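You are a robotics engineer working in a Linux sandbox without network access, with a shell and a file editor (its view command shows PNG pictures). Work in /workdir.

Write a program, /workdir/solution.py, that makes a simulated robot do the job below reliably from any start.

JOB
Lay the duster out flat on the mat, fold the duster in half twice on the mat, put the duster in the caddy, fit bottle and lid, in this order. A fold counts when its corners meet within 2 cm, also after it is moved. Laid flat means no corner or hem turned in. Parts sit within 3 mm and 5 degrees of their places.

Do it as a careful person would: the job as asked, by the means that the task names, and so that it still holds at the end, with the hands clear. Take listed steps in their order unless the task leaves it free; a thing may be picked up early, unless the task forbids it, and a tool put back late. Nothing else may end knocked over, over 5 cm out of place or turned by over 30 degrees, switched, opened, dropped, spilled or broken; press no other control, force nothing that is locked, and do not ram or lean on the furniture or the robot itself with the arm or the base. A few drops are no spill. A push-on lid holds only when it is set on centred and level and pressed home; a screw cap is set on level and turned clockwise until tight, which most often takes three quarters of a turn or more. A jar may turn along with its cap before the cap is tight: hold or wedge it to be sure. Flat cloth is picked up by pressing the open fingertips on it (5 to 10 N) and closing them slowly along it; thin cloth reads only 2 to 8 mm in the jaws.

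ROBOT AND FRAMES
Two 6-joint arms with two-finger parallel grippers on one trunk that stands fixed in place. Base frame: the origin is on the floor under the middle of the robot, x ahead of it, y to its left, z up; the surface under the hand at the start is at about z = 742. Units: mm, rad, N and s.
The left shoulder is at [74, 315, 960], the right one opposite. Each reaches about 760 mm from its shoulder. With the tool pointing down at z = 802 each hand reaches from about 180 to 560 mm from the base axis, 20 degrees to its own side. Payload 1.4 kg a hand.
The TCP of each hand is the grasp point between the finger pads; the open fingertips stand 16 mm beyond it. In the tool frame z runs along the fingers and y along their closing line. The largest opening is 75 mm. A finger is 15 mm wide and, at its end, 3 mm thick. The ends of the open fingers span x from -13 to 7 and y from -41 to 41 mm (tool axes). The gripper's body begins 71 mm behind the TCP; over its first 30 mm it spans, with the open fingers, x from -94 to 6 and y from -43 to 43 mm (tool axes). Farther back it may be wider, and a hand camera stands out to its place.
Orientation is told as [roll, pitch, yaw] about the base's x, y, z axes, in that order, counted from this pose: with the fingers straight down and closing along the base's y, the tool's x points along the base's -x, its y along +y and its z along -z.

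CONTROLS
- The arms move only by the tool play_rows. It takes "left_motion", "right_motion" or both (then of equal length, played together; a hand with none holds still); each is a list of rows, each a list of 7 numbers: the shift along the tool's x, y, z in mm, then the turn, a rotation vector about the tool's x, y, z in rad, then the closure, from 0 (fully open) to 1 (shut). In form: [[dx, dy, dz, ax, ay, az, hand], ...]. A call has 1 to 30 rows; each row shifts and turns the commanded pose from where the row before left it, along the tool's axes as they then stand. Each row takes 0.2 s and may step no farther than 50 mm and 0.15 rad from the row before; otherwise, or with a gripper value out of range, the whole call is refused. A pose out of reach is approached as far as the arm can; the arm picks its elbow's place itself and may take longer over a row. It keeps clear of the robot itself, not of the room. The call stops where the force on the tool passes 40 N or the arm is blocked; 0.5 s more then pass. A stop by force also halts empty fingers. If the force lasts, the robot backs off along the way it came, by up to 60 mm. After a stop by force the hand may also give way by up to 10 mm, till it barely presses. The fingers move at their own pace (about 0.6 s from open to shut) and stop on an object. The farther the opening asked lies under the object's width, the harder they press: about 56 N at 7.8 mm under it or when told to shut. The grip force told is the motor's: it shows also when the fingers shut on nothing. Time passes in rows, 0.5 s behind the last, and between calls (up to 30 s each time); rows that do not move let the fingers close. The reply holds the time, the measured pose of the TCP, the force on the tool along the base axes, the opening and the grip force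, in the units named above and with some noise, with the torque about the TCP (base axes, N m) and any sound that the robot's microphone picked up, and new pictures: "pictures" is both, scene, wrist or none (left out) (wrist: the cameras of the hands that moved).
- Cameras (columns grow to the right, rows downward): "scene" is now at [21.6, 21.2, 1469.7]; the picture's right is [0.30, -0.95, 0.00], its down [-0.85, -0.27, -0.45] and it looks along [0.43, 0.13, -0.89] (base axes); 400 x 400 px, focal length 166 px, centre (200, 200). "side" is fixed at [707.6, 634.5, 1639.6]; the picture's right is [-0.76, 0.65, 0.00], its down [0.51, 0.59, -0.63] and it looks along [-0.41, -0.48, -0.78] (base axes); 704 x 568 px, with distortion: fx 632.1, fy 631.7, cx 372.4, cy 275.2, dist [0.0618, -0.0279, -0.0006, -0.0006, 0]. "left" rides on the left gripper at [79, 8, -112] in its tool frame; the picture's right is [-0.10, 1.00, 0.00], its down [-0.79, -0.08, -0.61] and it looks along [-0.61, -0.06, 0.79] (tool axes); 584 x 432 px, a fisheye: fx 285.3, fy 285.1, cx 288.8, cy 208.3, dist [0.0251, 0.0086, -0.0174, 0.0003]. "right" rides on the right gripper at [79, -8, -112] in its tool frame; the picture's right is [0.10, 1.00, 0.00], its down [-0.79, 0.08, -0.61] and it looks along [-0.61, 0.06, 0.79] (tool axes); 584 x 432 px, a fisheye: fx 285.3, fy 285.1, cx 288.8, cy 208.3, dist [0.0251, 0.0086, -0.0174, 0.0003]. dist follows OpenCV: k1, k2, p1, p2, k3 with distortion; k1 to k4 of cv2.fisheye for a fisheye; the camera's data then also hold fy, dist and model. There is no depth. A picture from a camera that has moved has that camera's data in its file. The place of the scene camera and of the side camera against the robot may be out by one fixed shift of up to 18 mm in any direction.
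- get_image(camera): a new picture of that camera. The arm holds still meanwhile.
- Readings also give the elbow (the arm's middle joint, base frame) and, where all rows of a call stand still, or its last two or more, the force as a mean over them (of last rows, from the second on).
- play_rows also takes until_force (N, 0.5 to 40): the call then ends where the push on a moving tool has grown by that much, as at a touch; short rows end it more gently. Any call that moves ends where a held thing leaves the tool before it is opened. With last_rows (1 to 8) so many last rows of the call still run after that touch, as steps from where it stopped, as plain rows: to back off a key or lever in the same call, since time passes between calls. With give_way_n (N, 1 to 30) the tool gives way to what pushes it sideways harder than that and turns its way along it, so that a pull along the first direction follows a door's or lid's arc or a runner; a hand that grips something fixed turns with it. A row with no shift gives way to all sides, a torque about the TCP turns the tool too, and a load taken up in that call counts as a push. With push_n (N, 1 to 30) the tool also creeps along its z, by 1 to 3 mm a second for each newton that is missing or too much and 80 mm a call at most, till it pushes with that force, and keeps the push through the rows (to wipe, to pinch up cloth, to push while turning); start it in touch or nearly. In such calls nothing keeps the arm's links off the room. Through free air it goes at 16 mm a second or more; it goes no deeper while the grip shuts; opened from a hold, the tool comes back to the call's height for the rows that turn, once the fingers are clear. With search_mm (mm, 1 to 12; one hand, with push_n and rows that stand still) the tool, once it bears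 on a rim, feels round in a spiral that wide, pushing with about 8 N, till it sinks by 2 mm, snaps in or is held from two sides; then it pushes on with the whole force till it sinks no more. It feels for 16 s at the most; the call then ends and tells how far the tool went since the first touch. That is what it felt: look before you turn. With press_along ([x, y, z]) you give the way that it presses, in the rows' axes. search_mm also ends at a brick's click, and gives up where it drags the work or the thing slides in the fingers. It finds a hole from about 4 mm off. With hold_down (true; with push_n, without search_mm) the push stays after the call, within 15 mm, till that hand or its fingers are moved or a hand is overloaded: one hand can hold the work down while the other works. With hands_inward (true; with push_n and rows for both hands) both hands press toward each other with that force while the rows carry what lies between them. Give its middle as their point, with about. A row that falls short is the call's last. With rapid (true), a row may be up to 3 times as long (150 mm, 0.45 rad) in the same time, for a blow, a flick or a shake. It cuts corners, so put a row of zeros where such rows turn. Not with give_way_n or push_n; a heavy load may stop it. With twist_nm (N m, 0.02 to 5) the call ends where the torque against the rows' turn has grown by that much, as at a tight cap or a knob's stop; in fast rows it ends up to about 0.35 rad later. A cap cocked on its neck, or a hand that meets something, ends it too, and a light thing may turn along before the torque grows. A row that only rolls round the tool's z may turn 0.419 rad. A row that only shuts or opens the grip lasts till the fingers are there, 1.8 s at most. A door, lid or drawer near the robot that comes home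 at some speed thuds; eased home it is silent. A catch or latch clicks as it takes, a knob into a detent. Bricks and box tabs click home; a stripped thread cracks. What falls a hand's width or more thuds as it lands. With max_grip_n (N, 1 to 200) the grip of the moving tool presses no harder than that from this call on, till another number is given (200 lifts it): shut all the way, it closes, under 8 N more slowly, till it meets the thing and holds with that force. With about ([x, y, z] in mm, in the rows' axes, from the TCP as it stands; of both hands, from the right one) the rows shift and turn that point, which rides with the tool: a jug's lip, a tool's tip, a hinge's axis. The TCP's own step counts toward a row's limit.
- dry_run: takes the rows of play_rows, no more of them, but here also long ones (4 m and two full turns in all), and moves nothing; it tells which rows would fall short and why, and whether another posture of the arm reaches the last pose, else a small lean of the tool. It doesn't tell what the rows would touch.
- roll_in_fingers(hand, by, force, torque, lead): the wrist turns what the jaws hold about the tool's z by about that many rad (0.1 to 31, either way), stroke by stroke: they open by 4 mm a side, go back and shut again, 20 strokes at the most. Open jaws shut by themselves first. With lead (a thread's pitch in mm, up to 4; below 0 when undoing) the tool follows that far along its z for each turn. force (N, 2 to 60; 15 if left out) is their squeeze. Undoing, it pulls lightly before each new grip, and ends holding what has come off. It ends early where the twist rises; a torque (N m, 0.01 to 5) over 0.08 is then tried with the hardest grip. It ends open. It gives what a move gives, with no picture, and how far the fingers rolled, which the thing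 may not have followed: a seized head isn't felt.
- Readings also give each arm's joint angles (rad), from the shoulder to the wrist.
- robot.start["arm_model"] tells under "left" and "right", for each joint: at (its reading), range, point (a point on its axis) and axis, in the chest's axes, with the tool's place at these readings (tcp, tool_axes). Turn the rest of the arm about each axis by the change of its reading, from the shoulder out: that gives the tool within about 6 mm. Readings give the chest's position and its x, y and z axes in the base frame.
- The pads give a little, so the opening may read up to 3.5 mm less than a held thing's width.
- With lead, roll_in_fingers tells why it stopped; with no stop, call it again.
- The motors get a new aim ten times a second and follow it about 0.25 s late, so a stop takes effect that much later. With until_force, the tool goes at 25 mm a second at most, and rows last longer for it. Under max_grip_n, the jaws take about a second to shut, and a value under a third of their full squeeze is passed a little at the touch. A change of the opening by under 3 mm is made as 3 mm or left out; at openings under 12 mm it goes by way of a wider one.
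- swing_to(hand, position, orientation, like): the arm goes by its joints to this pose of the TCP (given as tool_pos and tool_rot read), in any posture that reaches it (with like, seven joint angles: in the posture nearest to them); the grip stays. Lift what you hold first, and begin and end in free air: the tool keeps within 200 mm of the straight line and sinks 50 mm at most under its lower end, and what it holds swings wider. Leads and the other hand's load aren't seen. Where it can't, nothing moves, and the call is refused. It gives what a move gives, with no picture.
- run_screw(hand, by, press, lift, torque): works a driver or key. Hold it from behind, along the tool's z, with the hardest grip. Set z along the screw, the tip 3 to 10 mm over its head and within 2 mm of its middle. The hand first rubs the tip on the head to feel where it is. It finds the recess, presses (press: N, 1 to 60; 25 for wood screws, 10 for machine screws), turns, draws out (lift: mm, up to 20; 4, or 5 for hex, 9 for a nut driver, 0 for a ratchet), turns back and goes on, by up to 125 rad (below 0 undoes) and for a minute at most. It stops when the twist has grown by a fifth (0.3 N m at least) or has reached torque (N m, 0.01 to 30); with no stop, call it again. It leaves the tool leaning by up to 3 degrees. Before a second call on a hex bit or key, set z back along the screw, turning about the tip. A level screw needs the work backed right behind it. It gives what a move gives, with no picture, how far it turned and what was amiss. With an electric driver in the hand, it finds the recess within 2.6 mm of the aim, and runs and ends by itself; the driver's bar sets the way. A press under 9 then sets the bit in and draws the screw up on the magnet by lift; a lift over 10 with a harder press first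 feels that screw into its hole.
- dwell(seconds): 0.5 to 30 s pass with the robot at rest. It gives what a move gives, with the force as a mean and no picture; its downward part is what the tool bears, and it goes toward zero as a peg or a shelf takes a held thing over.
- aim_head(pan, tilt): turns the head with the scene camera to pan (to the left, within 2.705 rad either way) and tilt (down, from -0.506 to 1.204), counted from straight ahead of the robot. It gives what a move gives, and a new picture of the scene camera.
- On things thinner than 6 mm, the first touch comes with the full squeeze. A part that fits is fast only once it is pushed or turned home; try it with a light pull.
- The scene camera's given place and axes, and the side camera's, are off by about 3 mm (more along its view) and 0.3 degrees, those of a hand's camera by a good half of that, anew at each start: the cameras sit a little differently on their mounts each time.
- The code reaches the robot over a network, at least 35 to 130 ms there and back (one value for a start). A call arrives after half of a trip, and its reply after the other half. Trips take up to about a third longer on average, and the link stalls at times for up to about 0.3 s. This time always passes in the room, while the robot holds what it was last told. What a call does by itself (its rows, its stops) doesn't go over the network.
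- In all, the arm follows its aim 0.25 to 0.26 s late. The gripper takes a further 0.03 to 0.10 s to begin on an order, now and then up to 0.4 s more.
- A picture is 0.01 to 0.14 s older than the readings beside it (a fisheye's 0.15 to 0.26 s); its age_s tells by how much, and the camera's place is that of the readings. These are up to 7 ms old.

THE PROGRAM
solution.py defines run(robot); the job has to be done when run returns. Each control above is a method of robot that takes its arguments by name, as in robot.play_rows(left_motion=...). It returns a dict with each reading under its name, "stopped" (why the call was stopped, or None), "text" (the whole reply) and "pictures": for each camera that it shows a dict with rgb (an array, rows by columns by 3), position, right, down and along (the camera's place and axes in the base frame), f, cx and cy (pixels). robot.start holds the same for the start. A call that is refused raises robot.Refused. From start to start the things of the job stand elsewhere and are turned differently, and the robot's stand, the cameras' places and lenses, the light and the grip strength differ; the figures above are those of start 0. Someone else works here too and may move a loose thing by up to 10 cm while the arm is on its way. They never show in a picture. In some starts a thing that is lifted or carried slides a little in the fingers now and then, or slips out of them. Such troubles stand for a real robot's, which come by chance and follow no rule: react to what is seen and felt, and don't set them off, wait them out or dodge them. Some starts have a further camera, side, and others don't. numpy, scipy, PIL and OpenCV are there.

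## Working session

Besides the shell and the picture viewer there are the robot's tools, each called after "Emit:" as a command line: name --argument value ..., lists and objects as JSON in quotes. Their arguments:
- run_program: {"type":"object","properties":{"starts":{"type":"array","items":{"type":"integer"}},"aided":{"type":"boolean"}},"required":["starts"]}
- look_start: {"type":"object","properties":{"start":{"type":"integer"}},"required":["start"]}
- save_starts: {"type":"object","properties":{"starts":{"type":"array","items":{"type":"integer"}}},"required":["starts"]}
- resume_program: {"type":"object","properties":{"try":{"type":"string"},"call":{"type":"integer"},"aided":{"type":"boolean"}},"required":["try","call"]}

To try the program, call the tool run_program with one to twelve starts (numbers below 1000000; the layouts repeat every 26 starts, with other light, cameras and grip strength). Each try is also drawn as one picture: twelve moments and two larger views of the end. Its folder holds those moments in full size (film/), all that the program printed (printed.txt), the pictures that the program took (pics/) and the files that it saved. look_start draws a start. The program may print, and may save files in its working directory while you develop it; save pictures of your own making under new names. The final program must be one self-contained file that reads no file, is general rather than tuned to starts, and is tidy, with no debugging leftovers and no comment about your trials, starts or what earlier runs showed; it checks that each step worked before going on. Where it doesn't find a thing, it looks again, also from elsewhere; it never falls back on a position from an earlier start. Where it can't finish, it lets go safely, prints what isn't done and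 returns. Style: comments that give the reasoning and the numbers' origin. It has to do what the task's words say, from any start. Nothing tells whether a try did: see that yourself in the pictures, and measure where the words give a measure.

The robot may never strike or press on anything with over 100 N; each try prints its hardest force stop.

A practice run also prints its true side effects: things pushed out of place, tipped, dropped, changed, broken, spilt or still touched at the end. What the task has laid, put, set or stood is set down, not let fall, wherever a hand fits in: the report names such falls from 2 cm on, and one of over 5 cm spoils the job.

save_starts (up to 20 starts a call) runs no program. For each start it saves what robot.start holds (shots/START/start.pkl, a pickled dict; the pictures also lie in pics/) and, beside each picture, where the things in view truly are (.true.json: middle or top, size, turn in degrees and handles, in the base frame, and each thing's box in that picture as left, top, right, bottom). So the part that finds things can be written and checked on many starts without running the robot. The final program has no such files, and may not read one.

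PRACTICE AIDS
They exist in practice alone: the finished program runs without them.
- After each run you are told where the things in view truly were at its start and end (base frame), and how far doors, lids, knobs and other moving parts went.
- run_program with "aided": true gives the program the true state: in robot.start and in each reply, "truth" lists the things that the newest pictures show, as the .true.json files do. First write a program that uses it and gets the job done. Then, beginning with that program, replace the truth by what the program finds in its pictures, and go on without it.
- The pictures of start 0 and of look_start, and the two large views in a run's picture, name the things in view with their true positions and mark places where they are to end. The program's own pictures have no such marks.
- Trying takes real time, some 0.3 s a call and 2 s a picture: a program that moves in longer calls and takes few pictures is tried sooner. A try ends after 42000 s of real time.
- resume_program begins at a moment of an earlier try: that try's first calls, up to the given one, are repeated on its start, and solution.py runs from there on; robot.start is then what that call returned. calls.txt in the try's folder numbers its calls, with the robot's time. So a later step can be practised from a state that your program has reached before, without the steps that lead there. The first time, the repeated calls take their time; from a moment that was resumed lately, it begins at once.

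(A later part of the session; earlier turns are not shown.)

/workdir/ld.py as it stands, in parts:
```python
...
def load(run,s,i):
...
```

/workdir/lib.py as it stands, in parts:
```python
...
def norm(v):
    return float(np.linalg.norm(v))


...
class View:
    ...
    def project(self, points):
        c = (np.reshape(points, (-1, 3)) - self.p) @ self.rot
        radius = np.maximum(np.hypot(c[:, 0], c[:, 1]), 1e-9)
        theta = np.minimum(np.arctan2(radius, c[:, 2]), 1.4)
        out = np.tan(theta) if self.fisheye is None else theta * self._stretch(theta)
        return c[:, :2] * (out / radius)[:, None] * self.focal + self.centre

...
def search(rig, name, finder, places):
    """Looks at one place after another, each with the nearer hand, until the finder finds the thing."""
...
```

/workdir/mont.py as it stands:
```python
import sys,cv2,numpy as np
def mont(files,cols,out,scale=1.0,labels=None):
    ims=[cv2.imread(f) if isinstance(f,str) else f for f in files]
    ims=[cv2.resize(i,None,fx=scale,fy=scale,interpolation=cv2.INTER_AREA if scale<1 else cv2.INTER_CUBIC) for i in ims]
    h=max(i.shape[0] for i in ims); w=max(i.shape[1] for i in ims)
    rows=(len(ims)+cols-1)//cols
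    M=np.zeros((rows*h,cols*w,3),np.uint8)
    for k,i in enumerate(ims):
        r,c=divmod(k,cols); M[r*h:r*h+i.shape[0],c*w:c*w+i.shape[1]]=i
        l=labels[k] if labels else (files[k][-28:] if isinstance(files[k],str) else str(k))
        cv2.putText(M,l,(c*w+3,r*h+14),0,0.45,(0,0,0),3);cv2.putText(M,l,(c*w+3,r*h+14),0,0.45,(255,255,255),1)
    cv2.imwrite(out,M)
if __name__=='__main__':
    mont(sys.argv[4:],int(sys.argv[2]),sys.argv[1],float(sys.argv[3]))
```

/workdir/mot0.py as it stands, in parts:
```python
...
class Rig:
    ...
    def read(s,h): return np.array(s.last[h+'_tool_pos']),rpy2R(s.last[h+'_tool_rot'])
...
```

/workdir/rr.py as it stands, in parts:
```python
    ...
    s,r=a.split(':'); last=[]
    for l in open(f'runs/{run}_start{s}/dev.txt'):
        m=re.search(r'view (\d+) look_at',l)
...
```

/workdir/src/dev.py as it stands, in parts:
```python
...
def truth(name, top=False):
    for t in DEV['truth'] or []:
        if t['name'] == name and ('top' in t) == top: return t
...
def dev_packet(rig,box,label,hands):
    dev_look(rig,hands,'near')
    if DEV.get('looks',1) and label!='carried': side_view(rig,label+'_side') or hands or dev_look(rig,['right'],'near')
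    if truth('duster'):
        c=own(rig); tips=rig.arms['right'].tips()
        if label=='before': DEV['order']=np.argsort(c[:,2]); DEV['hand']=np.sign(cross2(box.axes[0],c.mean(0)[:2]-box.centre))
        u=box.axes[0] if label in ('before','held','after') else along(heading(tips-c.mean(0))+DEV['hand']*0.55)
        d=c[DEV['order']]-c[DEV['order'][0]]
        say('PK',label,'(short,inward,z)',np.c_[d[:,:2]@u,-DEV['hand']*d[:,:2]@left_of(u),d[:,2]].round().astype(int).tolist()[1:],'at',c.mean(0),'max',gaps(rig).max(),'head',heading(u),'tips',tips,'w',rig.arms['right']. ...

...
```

Emit:
run_program --starts '[62,63,64,65,66,67,68,69,70,71,72,73]' --aided true

```text
start 62: the program ran to its end; ended at 952 s after 440 calls; force stops 0; side effects: lc duster is still touched; picture: runs/047_start62/film.png
truly, at the start (base frame, mm): duster middle [447.0, 104.0, 764.0], its own corners [[449.0, 103.0, 744.0], [510.0, 50.0, 743.0], [449.0, 167.0, 769.0], [445.0, 226.0, 743.0]], 20% lying open; mat top [480.0, 100.0, 742.0], turned -90.0 degrees; caddy top [440.0, -245.0, 744.0], turned -90.0 degrees; polish bottle middle [564.0, 494.0, 792.0], turned -88.0 degrees; caddy lid middle [418.0, 580.0, 760.0], turned -96.0 degrees; caddy middle [464.0, -245.0, 767.0], turned -90.0 degrees
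truly, at the end (base frame, mm): duster middle [463.0, 97.0, 796.0], its own corners [[494.0, -85.0, 828.0], [374.0, 94.0, 743.0], [502.0, 282.0, 829.0], [370.0, 107.0, 743.0]], 27% lying open; mat top [480.0, 100.0, 742.0], turned -90.0 degrees; caddy top [440.0, -246.0, 744.0], turned -90.0 degrees; polish bottle middle [564.0, 494.0, 792.0], turned -88.0 degrees; caddy lid middle [418.0, 580.0, 760.0], turned -96.0 degrees; caddy middle [464.0, -246.0, 767.0], turned -90.0 degrees; leaflet middle [821.0, 175.0, 873.0], turned -93.0 degrees

start 63: the program ran to its end; ended at 956 s after 451 calls; force stops 0; side effects: lc duster is still touched; picture: runs/047_start63/film.png
truly, at the start (base frame, mm): duster middle [580.0, 109.0, 765.0], its own corners [[586.0, 107.0, 743.0], [646.0, 44.0, 743.0], [573.0, 174.0, 753.0], [574.0, 212.0, 744.0]], 23% lying open; mat top [530.0, 100.0, 742.0], turned -90.0 degrees; caddy top [490.0, -245.0, 744.0], turned -90.0 degrees; polish bottle middle [754.0, 393.0, 792.0], turned 179.0 degrees; caddy lid middle [492.0, 443.0, 760.0], turned -14.0 degrees; caddy middle [514.0, -245.0, 767.0], turned -90.0 degrees
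truly, at the end (base frame, mm): duster middle [427.0, 208.0, 767.0], its own corners [[379.0, 272.0, 750.0], [457.0, 164.0, 743.0], [493.0, 110.0, 743.0], [369.0, 242.0, 748.0]], 23% lying open; mat top [530.0, 100.0, 742.0], turned -90.0 degrees; caddy top [490.0, -245.0, 744.0], turned -90.0 degrees; polish bottle middle [754.0, 393.0, 792.0], turned 179.0 degrees; caddy lid middle [492.0, 443.0, 760.0], turned -14.0 degrees; caddy middle [514.0, -245.0, 767.0], turned -90.0 degrees
while handling the duster: the duster is no longer where it was

start 64: the program ran to its end; ended at 951 s after 433 calls; force stops 0; side effects: lc duster is still touched; picture: runs/047_start64/film.png
truly, at the start (base frame, mm): duster middle [474.0, 141.0, 763.0], its own corners [[491.0, 145.0, 743.0], [497.0, 56.0, 753.0], [500.0, 198.0, 761.0], [501.0, 248.0, 743.0]], 24% lying open; mat top [480.0, 150.0, 742.0], turned -90.0 degrees; caddy top [440.0, -195.0, 744.0], turned -90.0 degrees; polish bottle middle [736.0, 417.0, 792.0], turned -101.0 degrees; caddy lid middle [421.0, 558.0, 760.0], turned -118.0 degrees; caddy middle [464.0, -195.0, 767.0], turned -90.0 degrees
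truly, at the end (base frame, mm): duster middle [444.0, 104.0, 747.0], its own corners [[311.0, -49.0, 743.0], [557.0, 10.0, 743.0], [549.0, 246.0, 764.0], [304.0, 205.0, 751.0]], 78% lying open; mat top [480.0, 150.0, 742.0], turned -90.0 degrees; caddy top [439.0, -196.0, 744.0], turned -90.0 degrees; polish bottle middle [736.0, 417.0, 792.0], turned -101.0 degrees; caddy lid middle [421.0, 558.0, 760.0], turned -118.0 degrees; caddy middle [464.0, -196.0, 767.0], turned -90.0 degrees; leaflet middle [831.0, 96.0, 873.0], turned -93.0 degrees
while handling the duster: the first fold is not neat
while handling the duster: the first fold is not neat

start 65: the program ran to its end; ended at 954 s after 431 calls; force stops 0; side effects: lc duster is still touched; picture: runs/047_start65/film.png
truly, at the start (base frame, mm): duster middle [488.0, -54.0, 765.0], its own corners [[495.0, -65.0, 743.0], [535.0, -142.0, 750.0], [484.0, -2.0, 782.0], [506.0, 38.0, 743.0]], 24% lying open; mat top [480.0, 0.0, 742.0], turned -90.0 degrees; caddy top [440.0, -345.0, 744.0], turned -90.0 degrees; polish bottle middle [612.0, 278.0, 792.0], turned 95.0 degrees; caddy lid middle [407.0, 299.0, 761.0], turned -157.0 degrees; caddy middle [464.0, -345.0, 767.0], turned -90.0 degrees
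truly, at the end (base frame, mm): duster middle [507.0, -22.0, 781.0], its own corners [[423.0, 129.0, 835.0], [427.0, -159.0, 834.0], [635.0, -169.0, 746.0], [635.0, 121.0, 743.0]], 74% lying open; mat top [480.0, 0.0, 742.0], turned -90.0 degrees; caddy top [440.0, -345.0, 744.0], turned -90.0 degrees; polish bottle middle [612.0, 278.0, 792.0], turned 95.0 degrees; caddy lid middle [417.0, 316.0, 761.0], turned -155.0 degrees; caddy middle [464.0, -345.0, 767.0], turned -90.0 degrees; leaflet middle [808.0, 1.0, 873.0], turned -90.0 degrees
while handling the duster: left hand out of reach, approached as far as the arm can
while handling the duster: left hand out of reach, approached as far as the arm can
while backing off: right hand out of reach, approached as far as the arm can
while backing off: right hand out of reach, approached as far as the arm can
while handling the duster: right hand out of reach, approached as far as the arm can

start 66: the program ran to its end; ended at 951 s after 429 calls; force stops 0; side effects: none; picture: runs/047_start66/film.png
truly, at the start (base frame, mm): duster middle [471.0, 20.0, 762.0], its own corners [[479.0, 15.0, 743.0], [521.0, -73.0, 743.0], [438.0, 68.0, 762.0], [466.0, 119.0, 743.0]], 21% lying open; mat top [430.0, 0.0, 742.0], turned -90.0 degrees; caddy top [390.0, -345.0, 744.0], turned -90.0 degrees; polish bottle middle [546.0, 336.0, 792.0], turned 2.0 degrees; caddy lid middle [388.0, 395.0, 760.0], turned -14.0 degrees; caddy middle [414.0, -345.0, 767.0], turned -90.0 degrees
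truly, at the end (base frame, mm): duster middle [404.0, -4.0, 744.0], its own corners [[567.0, 106.0, 758.0], [287.0, 167.0, 743.0], [230.0, -118.0, 743.0], [509.0, -156.0, 760.0]], 98% lying open; mat top [430.0, 0.0, 742.0], turned -90.0 degrees; caddy top [390.0, -345.0, 744.0], turned -90.0 degrees; polish bottle middle [546.0, 336.0, 792.0], turned 2.0 degrees; caddy lid middle [388.0, 395.0, 760.0], turned -14.0 degrees; caddy middle [414.0, -345.0, 767.0], turned -90.0 degrees; leaflet middle [763.0, 128.0, 873.0], turned -84.0 degrees

start 67: the program ran to its end; ended at 950 s after 443 calls; force stops 0; side effects: lc duster is still touched; picture: runs/047_start67/film.png
truly, at the start (base frame, mm): duster middle [457.0, 90.0, 766.0], its own corners [[454.0, 79.0, 745.0], [504.0, 23.0, 743.0], [455.0, 166.0, 773.0], [432.0, 176.0, 743.0]], 23% lying open; mat top [480.0, 100.0, 742.0], turned -90.0 degrees; caddy top [440.0, -245.0, 744.0], turned -90.0 degrees; polish bottle middle [472.0, 334.0, 792.0], turned -104.0 degrees; caddy lid middle [461.0, 491.0, 760.0], turned 84.0 degrees; caddy middle [464.0, -245.0, 767.0], turned -90.0 degrees
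truly, at the end (base frame, mm): duster middle [380.0, 5.0, 749.0], its own corners [[332.0, 95.0, 743.0], [446.0, 3.0, 757.0], [303.0, 87.0, 744.0], [339.0, 95.0, 744.0]], 26% lying open; mat top [480.0, 100.0, 742.0], turned -90.0 degrees; caddy top [442.0, -245.0, 744.0], turned -90.0 degrees; polish bottle middle [472.0, 334.0, 792.0], turned -104.0 degrees; caddy lid middle [461.0, 491.0, 760.0], turned 84.0 degrees; caddy middle [466.0, -245.0, 767.0], turned -90.0 degrees
while handling the duster: the first fold is not neat

start 68: the program ran to its end; ended at 951 s after 406 calls; force stops 0; side effects: none; picture: runs/047_start68/film.png
truly, at the start (base frame, mm): duster middle [473.0, 5.0, 765.0], its own corners [[478.0, -7.0, 743.0], [527.0, -65.0, 743.0], [468.0, 70.0, 769.0], [521.0, 111.0, 743.0]], 19% lying open; mat top [480.0, 0.0, 742.0], turned -90.0 degrees; caddy top [440.0, -345.0, 744.0], turned -90.0 degrees; polish bottle middle [635.0, 290.0, 792.0], turned 38.0 degrees; caddy lid middle [473.0, 372.0, 760.0], turned 98.0 degrees; caddy middle [464.0, -345.0, 767.0], turned -90.0 degrees
truly, at the end (base frame, mm): duster middle [445.0, -50.0, 745.0], its own corners [[320.0, 59.0, 743.0], [344.0, 45.0, 755.0], [608.0, -35.0, 748.0], [601.0, -30.0, 747.0]], 50% lying open; mat top [480.0, 0.0, 742.0], turned -90.0 degrees; caddy top [440.0, -345.0, 744.0], turned -90.0 degrees; polish bottle middle [635.0, 290.0, 792.0], turned 38.0 degrees; caddy lid middle [473.0, 372.0, 760.0], turned 98.0 degrees
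while handling the duster: left hand out of reach, approached as far as the arm can
while backing off: right hand out of reach, approached as far as the arm can
while backing off: right hand out of reach, approached as far as the arm can
while backing off: left hand out of reach, approached as far as the arm can
while backing off: left hand out of reach, approached as far as the arm can
while handling the duster: left hand out of reach, approached as far as the arm can
while backing off: right hand out of reach, approached as far as the arm can
while backing off: right hand out of reach, approached as far as the arm can
while backing off: left hand out of reach, approached as far as the arm can
while backing off: left hand out of reach, approached as far as the arm can

start 69: the program ran to its end; ended at 952 s after 428 calls; force stops 0; side effects: none; picture: runs/047_start69/film.png
truly, at the start (base frame, mm): duster middle [434.0, 84.0, 768.0], its own corners [[439.0, 86.0, 745.0], [483.0, 11.0, 743.0], [402.0, 122.0, 774.0], [444.0, 184.0, 745.0]], 18% lying open; mat top [480.0, 100.0, 742.0], turned -90.0 degrees; caddy top [440.0, -245.0, 744.0], turned -90.0 degrees; polish bottle middle [624.0, 383.0, 792.0], turned 105.0 degrees; caddy lid middle [438.0, 506.0, 760.0], turned -176.0 degrees; caddy middle [464.0, -245.0, 767.0], turned -90.0 degrees
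truly, at the end (base frame, mm): duster middle [500.0, 65.0, 749.0], its own corners [[403.0, -60.0, 745.0], [507.0, 180.0, 743.0], [434.0, 188.0, 743.0], [452.0, -69.0, 761.0]], 46% lying open; mat top [480.0, 100.0, 742.0], turned -90.0 degrees; caddy top [468.0, -305.0, 744.0], turned -77.0 degrees; polish bottle middle [624.0, 383.0, 792.0], turned 105.0 degrees; caddy lid middle [438.0, 506.0, 760.0], turned -176.0 degrees; caddy middle [491.0, -299.0, 767.0], turned -77.0 degrees
while handling the duster: right hand out of reach, approached as far as the arm can
while handling the duster: the first fold is not neat

start 70: the program ran to its end; ended at 951 s after 443 calls; force stops 0; side effects: none; picture: runs/047_start70/film.png
truly, at the start (base frame, mm): duster middle [535.0, -40.0, 763.0], its own corners [[529.0, -44.0, 743.0], [564.0, -137.0, 743.0], [505.0, -8.0, 769.0], [555.0, 39.0, 743.0]], 23% lying open; mat top [480.0, 0.0, 742.0], turned -90.0 degrees; caddy top [440.0, -345.0, 744.0], turned -90.0 degrees; polish bottle middle [536.0, 274.0, 792.0], turned -32.0 degrees; caddy lid middle [487.0, 455.0, 760.0], turned -69.0 degrees; caddy middle [464.0, -345.0, 767.0], turned -90.0 degrees
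truly, at the end (base frame, mm): duster middle [424.0, -3.0, 744.0], its own corners [[289.0, 158.0, 744.0], [279.0, -139.0, 743.0], [555.0, -162.0, 743.0], [575.0, 116.0, 757.0]], 96% lying open; mat top [480.0, 0.0, 742.0], turned -90.0 degrees; caddy top [440.0, -345.0, 744.0], turned -90.0 degrees; polish bottle middle [536.0, 274.0, 792.0], turned -32.0 degrees; caddy lid middle [487.0, 455.0, 760.0], turned -69.0 degrees; caddy middle [464.0, -345.0, 767.0], turned -90.0 degrees; leaflet middle [866.0, -107.0, 873.0], turned -89.0 degrees

start 71: the program ran to its end; ended at 950 s after 423 calls; force stops 0; side effects: none; picture: runs/047_start71/film.png
truly, at the start (base frame, mm): duster middle [392.0, -75.0, 768.0], its own corners [[390.0, -62.0, 749.0], [429.0, -136.0, 743.0], [384.0, -26.0, 785.0], [393.0, 32.0, 743.0]], 17% lying open; mat top [380.0, -50.0, 742.0], turned -90.0 degrees; caddy top [340.0, -395.0, 744.0], turned -90.0 degrees; polish bottle middle [385.0, 191.0, 792.0], turned -104.0 degrees; caddy lid middle [412.0, 375.0, 760.0], turned 144.0 degrees; caddy middle [364.0, -395.0, 767.0], turned -90.0 degrees
truly, at the end (base frame, mm): duster middle [365.0, -22.0, 746.0], its own corners [[193.0, -143.0, 746.0], [253.0, 145.0, 743.0], [534.0, 99.0, 754.0], [480.0, -179.0, 743.0]], 93% lying open; mat top [380.0, -50.0, 742.0], turned -90.0 degrees; caddy top [340.0, -395.0, 744.0], turned -90.0 degrees; polish bottle middle [385.0, 191.0, 792.0], turned -104.0 degrees; caddy lid middle [412.0, 375.0, 760.0], turned 144.0 degrees; leaflet middle [751.0, -157.0, 873.0], turned -94.0 degrees; caddy middle [364.0, -395.0, 767.0], turned -90.0 degrees
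while handling the duster: right hand out of reach, approached as far as the arm can

start 72: the program ran to its end; ended at 650 s after 327 calls; force stops 0; side effects: none; picture: runs/047_start72/film.png
truly, at the start (base frame, mm): duster middle [479.0, 58.0, 764.0], its own corners [[471.0, 53.0, 743.0], [506.0, -30.0, 746.0], [464.0, 77.0, 759.0], [508.0, 153.0, 743.0]], 23% lying open; mat top [430.0, 100.0, 742.0], turned -90.0 degrees; caddy top [390.0, -245.0, 744.0], turned -90.0 degrees; polish bottle middle [505.0, 457.0, 792.0], turned -162.0 degrees; caddy lid middle [334.0, 409.0, 760.0], turned 177.0 degrees; caddy middle [414.0, -245.0, 767.0], turned -90.0 degrees
truly, at the end (base frame, mm): duster middle [380.0, -216.0, 752.0], its own corners [[309.0, -151.0, 754.0], [315.0, -151.0, 765.0], [296.0, -164.0, 763.0], [311.0, -166.0, 753.0]], 25% lying open; mat top [430.0, 100.0, 742.0], turned -90.0 degrees; caddy top [390.0, -245.0, 744.0], turned -90.0 degrees; polish bottle middle [515.0, -245.0, 796.0], turned 97.0 degrees; caddy lid middle [390.0, -246.0, 807.0], turned 90.0 degrees; caddy middle [414.0, -245.0, 767.0], turned -90.0 degrees
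while handling the duster: right hand out of reach, approached as far as the arm can
The job is done.

start 73: the program ran to its end; ended at 951 s after 449 calls; force stops 0; side effects: none; picture: runs/047_start73/film.png
truly, at the start (base frame, mm): duster middle [474.0, 124.0, 765.0], its own corners [[465.0, 121.0, 743.0], [479.0, 39.0, 743.0], [483.0, 162.0, 760.0], [529.0, 197.0, 743.0]], 22% lying open; mat top [430.0, 150.0, 742.0], turned -90.0 degrees; caddy top [390.0, -195.0, 744.0], turned -90.0 degrees; polish bottle middle [611.0, 562.0, 792.0], turned 89.0 degrees; caddy lid middle [383.0, 462.0, 760.0], turned -89.0 degrees; caddy middle [414.0, -195.0, 767.0], turned -90.0 degrees
truly, at the end (base frame, mm): duster middle [380.0, 48.0, 747.0], its own corners [[332.0, 131.0, 756.0], [333.0, 131.0, 743.0], [335.0, 134.0, 744.0], [318.0, 128.0, 751.0]], 26% lying open; mat top [430.0, 150.0, 742.0], turned -90.0 degrees; caddy top [390.0, -195.0, 744.0], turned -90.0 degrees; polish bottle middle [611.0, 562.0, 792.0], turned 89.0 degrees; caddy lid middle [383.0, 462.0, 760.0], turned -89.0 degrees; caddy middle [414.0, -195.0, 767.0], turned -90.0 degrees; leaflet middle [756.0, 218.0, 873.0], turned -91.0 degrees
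while handling the duster: the first fold is not neat
while handling the duster: right hand out of reach, approached as far as the arm can
```

```bash
cd /workdir && cat sm.py | head -30; python3 sm.py 047
```

```text
import sys,re,glob
# sm.py run : one line per start with the history
for d in sorted(glob.glob(f'runs/{sys.argv[1]}_start*'),key=lambda d:int(d.split('start')[1])):
    out=[]; op=''
    for l in open(d+'/dev.txt'):
        t=re.match(r'\[\d+ (\d+)s\]',l); t=t[1] if t else ''
        if 'VARIANT' in l: out.append(re.sub(r"[' {}]","",l.split('VARIANT')[1].strip())+'\n   ')
        elif 'IRON' in l: op+='i' if 'cost inf' not in l else 'x'
        elif 'lay way' in l: op+='L+' if 'way 1' in l else 'L-'
        elif ' second ' in l: op+='d'
        elif 'ROUND' in l:
            m=re.search(r'spread (\S+)(?: true (\S+))?',l); out.append(op+(m[2] or m[1]).replace('0.','.')); op=''
        elif 'FOLD' in l:
            m=re.search(r'gaps \[(.*?)\]',l); g=[float(x) for x in m[1].split()] if m else []
            z=re.search(r'size \[(.*?)\]',l)[1].split()
            s='F[%s]%s'%('x'.join('%.0f'%float(x) for x in z),'/'.join('%.0f'%x for x in (sorted(g)[:2] if g and max(g)>200 else [max(g)] if g else [])))
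            if not out[-1].startswith(op+s[:4]) or op!='!': out.append(op+s+'@'+t)
            op=''
        elif 'FAILED' in l: op+='!'
        elif 'in caddy' in l: op+='C'
        elif 'DONE' in l: out.append(l.split('] ')[1].strip()+'@'+t)
    print(d.split('start')[1],' '.join(out))
62 .20 dL+.64 dL+.54 dL+dL-.70 L+.88 i.94 i.97 L-.92 i.99 F[141x301]11/16@536 F[154x145]33@592 roll:1
    CF[149x146]36@635 .31 dL+.54 dL+.46
63 .23 dL+.28 dL+.42 L-.42 dL+dL-.82 i.88 xi.96 i.97 L-.92 i.96 i.98 F[148x300]7/17@554 F[148x147]20@608 bite:72
    CF[182x153]165@648 .24 d!.18 dL+.41 dL+.33
64 .24 dL+dL-.91 i.97 i1.00 F[140x299]11/12@258 !.48 L+.90 i.99 i1.00 F[144x295]6/15@409 !.49 L-.42 dL+.52 L-.73 i.80 i.84 xL-.79 i.88 i.90 xL+.82 i.91 i.91 xL-.80 i.89 xi.91
65 .24 dL+!.45 dL+.36 dL+dL-.82 i.89 i.94 i.98 i1.00 !!!.50 L+.90 i.97 i.99 F[147x300]4/7@646 !.27 dL-dL+.84 i.85 i.88 i.95
66 .21 dL+dL-.94 i.96 i.99 F[147x298]11/11@262 F[160x149]46@318 bite:72
    CF[151x163]54@361 .19 dL+.31 L+.27 dL+.51 dL+.56 dL+dL-.86 i.91 i.95 i.98 i.98
67 .23 dL+dL-.88 i.94 i.96 i.99 F[140x298]18/32@281 !.51 L+.92 i.97 L-.80 i.95 i.97 L+.81 i.87 i.94 xi.96 L-.90 i.94 i.98 xL+.88 i.96 xi.99 L-.92 i.94 i.99 F[146x295]6/12@883 F[147x146]166@937 bite:62
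   
68 .19 d.22 dL+.50 L-.89 i.92 i.99 i.99 !!!!!.51 L-.46 dL+.47 dL+dL+.33 dL+.40 L-.83 i.85 i.88 i.96 i.97
69 .18 dL+.40 L+.44 L+.48 L+.59 L-.93 i.98 xi.99 F[147x302]9/23@397 !.27 dL+.29 dL+.54 L-.90 i.91 i.92 xi.96 L-.95 i.98 i.99 F[141x307]26/40@873 !.48 L+.46
70 .23 dL-.57 L+.86 i.96 i.97 F[148x298]16/25@262 F[151x149]27@317 bite:62
    CF[189x154]148@357 .22 dL+.38 dL-dL+.55 L+.57 dL+dL-.84 i.87 i.97 i.99 L-.89 i.96
71 .17 dL+.37 dL+dL-.38 dL+.34 L+dL-!.61 L-.62 dL+.47 L+.49 dL+.46 L+.51 dL+dL-.78 i.89
72 .23 dL+.42 dL+dL-.83 i.93 i!.96 i.99 F[145x297]7/14@371 F[158x146]32@432 bite:72
    CF[142x163]23@472
73 .22 dL+.43 L-.79 L+.91 i.91 i.89 xL-.88 i.89 i.95 i.98 i.98 F[138x304]8/20@449 !.50 L-.49 dL+.50 L+.56 L+.63 L-.90 i.93 i!.97 i.99 i1.00 F[147x296]4/5@901
```

```bash
cd /workdir && for s in 62 63 66 70 72; do echo == $s; grep "PK \|VARIANT\|VERDICT\|in caddy" runs/047_start$s/dev.txt | sed 's/(along,left,z)//; s/(short,inward,z)//' | cut -c1-190; done
```

```text
== 62
[270 592s] VARIANT {'roll': 1}
[271 592s] PK before  [[5, -14, 2], [9, 12, 2], [-3, 17, 10]] at [-142.2  382.5  746.5] max 33.23 open 0.27 top 766.00 tips [385.2  42.9 944.7] w 0.00
[275 599s] PK before  [[-14, 5, 2], [12, 9, 2], [17, -3, 10]] at [306.  137.3 746.5] max 33.23 head -0.14 tips [ 500.1 -308.4 1049.8] w 0.00
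[285 615s] PK held  [[-11, 8, 1], [12, 9, 2], [25, -1, 9]] at [290.8 131.8 746. ] max 38.07 head -0.14 tips [382.2  53.7 754.4] w 3.80
[289 627s] PK inside  [[1, 5, 0], [19, 8, -7], [34, -5, -1]] at [ 508.3 -167.9  753. ] max 34.80 head -1.54 tips [ 447.5 -275.2  761.9] w 3.80
[293 635s] in caddy -12.35
[294 635s] PK after  [[0, -5, 0], [19, -7, -7], [33, 8, 0]] at [ 63.2  79.9 753.2] max 35.47 open 0.25 top 780.00 tips [ 493.6 -236.2  965.8] w 0.00
[294 635s] VERDICT seen True true 35.47
== 63
[291 608s] VARIANT {'bite': 72}
[295 616s] PK before  [[-5, 13, 3], [-6, 12, 5], [-8, 10, 16]] at [-113.8  362.5  749. ] max 20.22 open 0.26 top 762.00 tips [ 495.2 -198.2 1008. ] w 0.00
[305 628s] PK held  [[-3, 14, 2], [-6, 14, 3], [11, 2, 14]] at [-107.4  378.3  747.8] max 23.79 open 0.24 top 773.00 tips [407.9   7.5 754.5] w 2.00
[308 634s] PK entry  [[-134, 68, 3], [-134, 65, 9], [16, 10, 3]] at [-88.  223.8 746.8] max 161.19 open 0.28 top 832.00 tips [ 484.4 -139.3  810.7] w 2.00
[310 637s] PK rim  [[-132, 85, 5], [-133, 82, 9], [-2, -7, 33]] at [-61.1 182.7 753.8] max 161.70 open 0.28 top 830.00 tips [ 487.2 -194.2  809. ] w 2.00
[313 640s] PK inside  [[-106, 102, -47], [-109, 95, -48], [17, -1, -3]] at [-42.9 110.5 766.5] max 166.36 open 0.27 top 825.00 tips [ 490.8 -265.4  755.4] w 2.00
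[317 648s] in caddy 42.23
[318 648s] PK after  [[-101, 104, -46], [-105, 96, -46], [19, 0, -2]] at [-42.8 109.8 765.5] max 164.78 open 0.28 top 818.00 tips [ 555.6 -217.2  948. ] w 0.00
[318 648s] VERDICT seen False true 164.78
== 66
[149 318s] VARIANT {'bite': 72}
[153 326s] PK before  [[25, -39, 0], [12, -16, 0], [16, -16, 13]] at [-58.3 407.3 746.2] max 46.32 open 0.27 top 778.00 tips [ 408.8 -350.2 1075.5] w 0.00
[163 340s] PK held  [[25, -36, -2], [5, -10, -2], [21, -19, 5]] at [-63.6 414.5 745.2] max 43.73 open 0.23 top 791.00 tips [365.8 -35.8 757.2] w 4.50
[166 347s] PK entry  [[30, -30, -2], [-1, -5, -2], [22, -18, -1]] at [-73.8 154.1 743.8] max 42.47 open 0.18 top 853.00 tips [ 379.3 -241.3  817.6] w 4.50
[168 350s] PK rim  [[-1, -35, 28], [-9, 3, -10], [-8, -24, 35]] at [-71.2 118.4 764.2] max 54.33 open 0.19 top 849.00 tips [ 379.2 -295.7  813.2] w 4.50
[171 353s] PK inside  [[21, -31, -2], [-12, 10, 9], [16, -20, 3]] at [-71.1  73.6 749.5] max 53.77 open 0.24 top 793.00 tips [ 376.8 -366.4  755.8] w 4.50
[175 361s] in caddy -13.25
[176 361s] PK after  [[21, -31, -2], [-12, 10, 9], [16, -20, 3]] at [-71.1  73.6 749.5] max 53.77 open 0.28 top 781.00 tips [ 480.4 -336.7  953.8] w 0.00
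[176 361s] VERDICT seen False true 53.77
== 70
[153 317s] VARIANT {'bite': 62}
[157 324s] PK before  [[14, 22, 2], [11, 2, 4], [5, 16, 17]] at [-95.  403.1 748.8] max 26.70 open 0.27 top 760.00 tips [ 481.8 -256.1 1048.8] w 0.00
[167 337s] PK held  [[14, 21, 2], [26, -7, 4], [28, -3, 15]] at [-92.5 421.3 748.2] max 32.34 open 0.25 top 774.00 tips [358.1 -47.7 758.8] w 7.60
[170 343s] PK entry  [[19, 15, -1], [129, -49, 0], [129, -46, 7]] at [-69.8 223.7 748.5] max 137.64 open 0.27 top 832.00 tips [ 428.6 -233.8  817.5] w 7.60
[172 346s] PK rim  [[22, 12, -2], [125, -69, 2], [116, -68, 10]] at [-51.3 184.1 749.5] max 142.31 open 0.28 top 829.00 tips [ 431.  -289.4  814.3] w 7.60
[175 349s] PK inside  [[22, 10, 2], [100, -98, 2], [106, -101, 10]] at [-38.  125.8 746.5] max 146.75 open 0.28 top 818.00 tips [ 432.5 -360.4  756.2] w 7.60
[179 357s] in caddy 60.40
[180 357s] PK after  [[22, 10, 2], [99, -101, 3], [105, -104, 11]] at [-39.5 125.3 747. ] max 148.20 open 0.30 top 816.00 tips [ 488.7 -319.8  991.6] w 0.00
[180 357s] VERDICT seen False true 148.20
== 72
[202 432s] VARIANT {'bite': 72}
[206 439s] PK before  [[2, -2, 5], [-6, 8, 7], [9, -21, 10]] at [-80.9 390.  748.5] max 32.42 open 0.27 top 767.00 tips [ 421.  -241.2 1063. ] w 0.00
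[216 452s] PK held  [[15, -7, 2], [-6, 10, 9], [9, -25, 8]] at [-71.5 413.5 748.8] max 37.87 open 0.25 top 784.00 tips [354.4  54.7 755.3] w 2.60
[220 460s] PK entry  [[19, -1, 4], [-4, 6, 8], [14, -21, 11]] at [-80.7 180.5 748.8] max 32.59 open 0.20 top 848.00 tips [ 382.9 -134.9  818.4] w 2.60
[222 462s] PK rim  [[14, 0, 19], [-6, 6, 4], [13, -24, 12]] at [-80.1 134.5 751.8] max 36.40 open 0.20 top 841.00 tips [ 382.1 -192.4  812.5] w 2.60
[225 465s] PK inside  [[16, 3, -1], [1, 6, 11], [13, -13, 8]] at [-82.5  85.2 758.5] max 22.67 open 0.23 top 783.00 tips [ 382.5 -261.6  755.5] w 2.60
[229 472s] in caddy -8.86
[230 472s] PK after  [[15, 2, -1], [1, 6, 11], [13, -13, 9]] at [-82.8  85.5 758.8] max 22.56 open 0.25 top 781.00 tips [ 479.1 -222.8  948.8] w 0.00
[230 472s] VERDICT seen True true 22.56
```

```bash
cd /workdir && cat > pv.py <<'E'
import sys,glob,re
from ld import *
# pv.py run cols s,s regex : views whose label matches, cropped about the duster
run,cols,starts,pat=sys.argv[1],int(sys.argv[2]),sys.argv[3].split(','),sys.argv[4]
after=sys.argv[5] if len(sys.argv)>5 else None; N=int(sys.argv[6]) if len(sys.argv)>6 else 99; SZ=int(sys.argv[7]) if len(sys.argv)>7 else 300
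ims=[];labs=[]
for s in starts:
    s,_,occ=s.partition(':'); occ=int(occ or 0); on=after is None; n=0
    for l in open(f'runs/{run}_start{s}/dev.txt'):
        if not on and re.search(after,l): on=occ==0; occ-=1
        m=re.search(r'\] view (\d+) (\S+) (\w*)',l)
        if not(on and m and re.search(pat,m[2]+' '+m[3])) or n>=N: continue
        n+=1; i=int(m[1]); v=load(run,s,i); uv=v.project(v.C)
        c=v.project(np.array(v.truth['duster']['centre'])+v.off)[0]
        H=int(v.focal[0]*175/norm(np.array(v.truth['duster']['centre'])+v.off-v.p)); H=min(H,200)
        if 'side' not in v.label and 'scene' not in v.label: c=np.clip(c,(H,H),(584-H,432-H))
        k=SZ/2/H; im=cv2.resize(cv2.getRectSubPix(v.rgb[:,:,::-1].copy(),(2*H,2*H),tuple(map(float,c))),None,fx=k,fy=k,interpolation=cv2.INTER_CUBIC); uv=(uv-c+H)*k
        im=cv2.resize(im,(SZ,SZ))
        for j,p in enumerate(uv): cv2.putText(im,str(j),tuple(int(np.clip(x,-99,999))+d for x,d in zip(p,(-4,4))),0,.4,(0,0,255),1)
        ims.append(im); labs.append(f'{s} {i} {v.label} {getattr(v,"hand","")}')
    while len(ims)%cols and N<99: ims.append(np.zeros((SZ,SZ,3),np.uint8)); labs.append('')
mont(ims,cols,'v/a.png',1.0,labs)
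E
python3 pv.py 047 5 63,66,70,72 'pinch|near|look_at' 'PK before' 5
```

```text
(no output)
```

View /workdir/v/a.png

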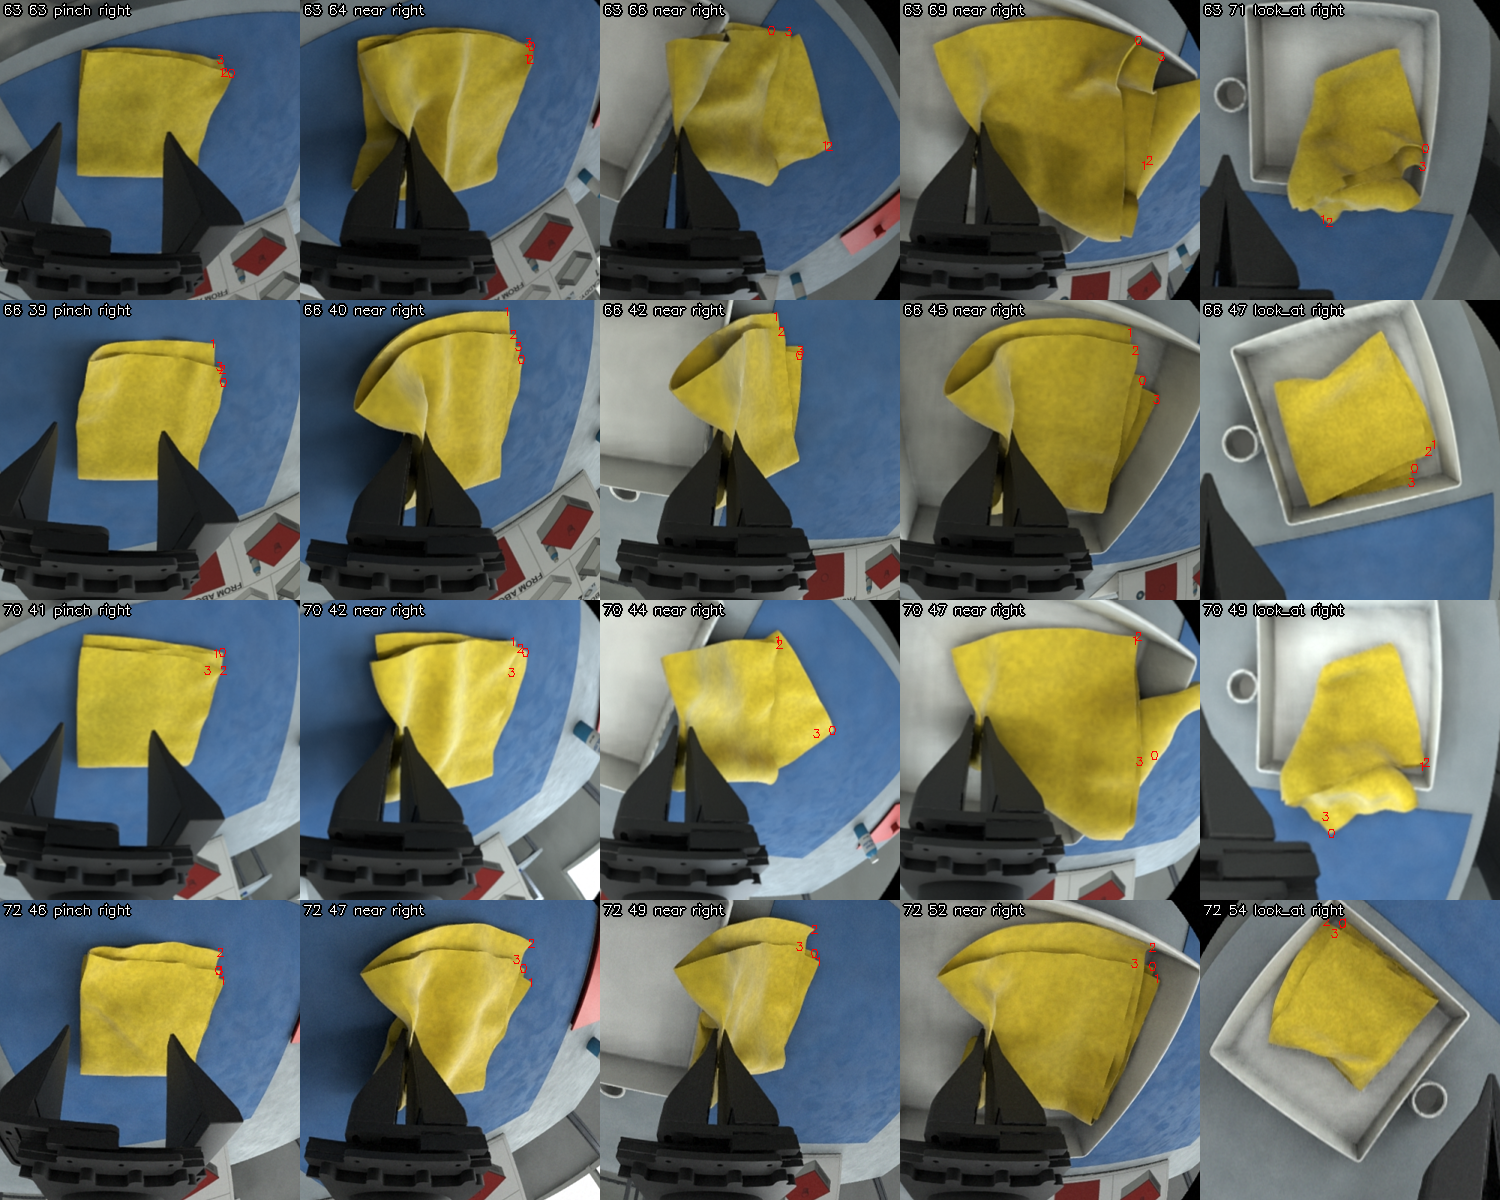

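```bash
cd /workdir && cat > f1.py <<'E'
import sys,glob,re,numpy as np
for d in sorted(glob.glob(f'runs/{sys.argv[1]}_start*')):
    L=open(d+'/dev.txt').read().split('\n'); last=None;flat=None;pin=[]
    for l in L:
        m=re.search(r'\] view \d+ (\S+).*(\[\[.*\]\])',l)
        if m: last=np.array(eval(m[2]),float); lab=m[1]
        if m and lab=='draped': dr=last
        if 'flat?' in l: flat=l.split('flat?')[1][:62]; fc=last
        if 'PINCH' in l: pin=pin[-1:]+[re.search(r'PINCH (\w).*Spot \[(.*?)\].*own (\d) (\S+).*err \[(.*?)\]',l)]
        if 'lifted [' in l: w=l.split('lifted')[1]
        if '] drape' in l: way=np.array([float(x) for x in re.search(r'way \[(.*?)\]',l)[1].split()])/100; tw=re.search(r'twist (\S+)',l)[1]; run=re.search(r'run (\d+)',l)[1]
        if 'FOLD' in l and float(re.search(r'size \[\s*\S+\s+(\S+?)\s*\]',l)[1])>250:
            ax=np.array([-way[1],way[0]]); out=[]
            o=np.argsort(last[:,:2]@ax)
            for pair in (o[:2],o[2:]):
                a,b=pair[np.argsort(last[pair,2])]; e=last[b]-last[a]; out.append('[%3d %3d z%d/%d]'%(e[:2]@way,e[:2]@ax,last[a,2]-742,last[b,2]-742))
            print(d[-2:],l.split(']')[0][-4:],'near/far top-bottom (way,far)',*out,'w',w,'tw',tw,run,'own',[p[4] for p in pin],'diag %.0f'%(np.linalg.norm(fc[0]-fc[2])-np.linalg.norm(fc[1]-fc[3])),'z',(fc[:,2]-742).astype(int),flat)
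E
python3 f1.py 047; grep "PK" runs/045*/dev.txt | cut -c1-150; python3 pv.py 047 5 62,63,64,64:1,65 'look_at|draped|laid|fold_twice' 'STATE 0' 5
```

```text
62 536s near/far top-bottom (way,far) [  9  12 z1/3] [  6   8 z1/4] w  [2.6, 2.3] tw 1.40 240 own ['138.76', '146.70'] diag 13 z [1 6 1 1]  lack [4.8 5.3 9.8 0.3] bulge [1.5 4.1 1.8 2.2] out -16.47 yaw
63 554s near/far top-bottom (way,far) [ -1   0 z4/11] [  3 -10 z6/19] w  [2.0, 2.0] tw 1.24 240 own ['142.53', '142.02'] diag 9 z [ 1  1  1 18]  lack [ 5.3 13.8 11.   6.8] bulge [6.5 3.5 4.1 2.2] out -16.49
64 258s near/far top-bottom (way,far) [  0  11 z1/1] [ -6   9 z1/2] w  [2.0, 2.4] tw 1.40 240 own ['146.10', '147.63'] diag 5 z [2 1 1 3]  lack [5.2 5.3 3.3 2.2] bulge [2.3 3.4 4.7 2.8] out -24.95 yaw
64 409s near/far top-bottom (way,far) [ -2   5 z2/3] [-14   5 z1/1] w  [2.0, 2.0] tw 1.39 240 own ['146.56', '146.85'] diag 0 z [1 1 1 1]  lack [4.1 5.6 7.  1.6] bulge [2.8 2.5 3.1 4.5] out -18.99 yaw
65 646s near/far top-bottom (way,far) [ -1  -3 z1/3] [ -1  -6 z2/4] w  [2.3, 2.3] tw 1.24 190 own ['144.74', '147.94'] diag 5 z [1 1 1 1]  lack [ 4.7 11.5  6.2  3. ] bulge [ 2.3 11.1  4.3  3. ] out -3
66 262s near/far top-bottom (way,far) [ -5   9 z1/2] [  0   8 z1/8] w  [2.2, 2.0] tw 1.43 240 own ['143.04', '141.05'] diag -10 z [1 9 1 1]  lack [4.5 6.9 6.3 6.4] bulge [5.6 5.7 2.6 2.5] out -1.06 yaw 
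67 281s near/far top-bottom (way,far) [ -2  17 z1/3] [-14 -26 z1/9] w  [2.2, 2.4] tw 1.53 240 own ['145.83', '141.09'] diag 22 z [2 1 1 1]  lack [13.1  3.5  5.4 12.9] bulge [ 6.7  3.   2.8 10.1] out -8
67 883s near/far top-bottom (way,far) [ -2   5 z1/2] [ -9   4 z3/9] w  [2.2, 2.4] tw 1.38 240 own ['141.15', '144.55'] diag 11 z [ 1  1 10  1]  lack [ 4.1  7.4  8.3 10.3] bulge [4.9 3.9 5.4 2.7] out -7.32 
69 397s near/far top-bottom (way,far) [  3  13 z1/19] [  4   5 z2/8] w  [1.9, 2.7] tw 1.42 240 own ['139.40', '147.28'] diag 11 z [ 5 16  1  1]  lack [1.4 4.8 5.5 1.2] bulge [3.5 2.5 7.3 3. ] out -20.32 yaw
69 873s near/far top-bottom (way,far) [ -5  20 z3/19] [ 33  22 z1/1] w  [2.1, 7.7] tw 1.30 240 own ['140.47', '144.41'] diag 10 z [ 1  9  3 17]  lack [5.  3.4 7.2 4. ] bulge [3.8 3.9 2.1 2.1] out -17.13 yaw
70 262s near/far top-bottom (way,far) [ 14  20 z2/4] [  5  -9 z4/15] w  [2.1, 2.1] tw 1.23 240 own ['142.67', '144.18'] diag 21 z [ 1 14  1  1]  lack [0.9 4.8 8.1 5.2] bulge [ 2.4 11.6  4.3  2.9] out -38.45
72 371s near/far top-bottom (way,far) [ -4   9 z3/13] [ -3  -5 z1/3] w  [2.1, 2.3] tw 1.34 240 own ['143.51', '147.58'] diag 3 z [ 5 13  1  1]  lack [4.9 8.7 8.7 9.4] bulge [3.5 2.2 3.7 6.3] out -22.85 yaw
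73 449s near/far top-bottom (way,far) [ -4   7 z1/1] [ 16   1 z1/11] w  [2.2, 2.2] tw 1.37 240 own ['145.20', '140.02'] diag -8 z [12  1  1  3]  lack [3.5 6.4 9.4 5.6] bulge [5.2 1.7 2.8 3.9] out -28.98 yaw
73 901s near/far top-bottom (way,far) [ -3  -1 z1/3] [  2  -2 z1/3] w  [2.2, 2.0] tw 1.28 240 own ['144.96', '145.55'] diag 12 z [ 1 18  3  1]  lack [5.3 3.1 7.8 5.6] bulge [2.4 2.8 3.3 6.7] out -25.74 yaw
[2 382s] PK before (along,left,z) [[-2, -1, 3], [0, 1, 5], [7, -14, 13]] at [336.2 -70.3 748.2] max 20.64 open 0.27 tips [318.3 140.3 890.2] w 0.00
[11 392s] PK held (along,left,z) [[-2, 0, 4], [2, 5, 4], [11, -6, 11]] at [334.7 -67.6 747.8] max 16.88 open 0.24 tips [397.2  80.1 757.3] w 2.40
[14 394s] PK rising (along,left,z) [[-2, -1, 4], [2, 5, 4], [12, -7, 11]] at [346.2 -46.6 747.8] max 17.49 open 0.23 tips [405.9  97.2 805.7] w 2.40
[17 398s] PK hang (along,left,z) [[1, 21, -3], [-16, 22, 2], [-38, 17, 23]] at [391.5  25.7 789.5] max 47.69 open 0.12 tips [373.6  22.2 971.1] w 2.40
[20 402s] PK touch (along,left,z) [[-5, 22, -1], [-9, 19, 1], [-3, 11, 3]] at [364.  -30.1 744.8] max 22.38 open 0.13 tips [367.3  10.8 874.4] w 2.40
[23 406s] PK laid (along,left,z) [[-6, 21, 0], [-8, 19, 1], [-1, 22, 4]] at [361.5 -28.3 745.2] max 22.83 open 0.17 tips [408.3 103.  760.7] w 2.40
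[28 410s] PK free (along,left,z) [[-6, 21, 0], [-9, 19, 2], [-1, 22, 4]] at [361.7 -28.6 745.5] max 22.20 open 0.17 tips [429.1 126.5 871.7] w 26.20
```

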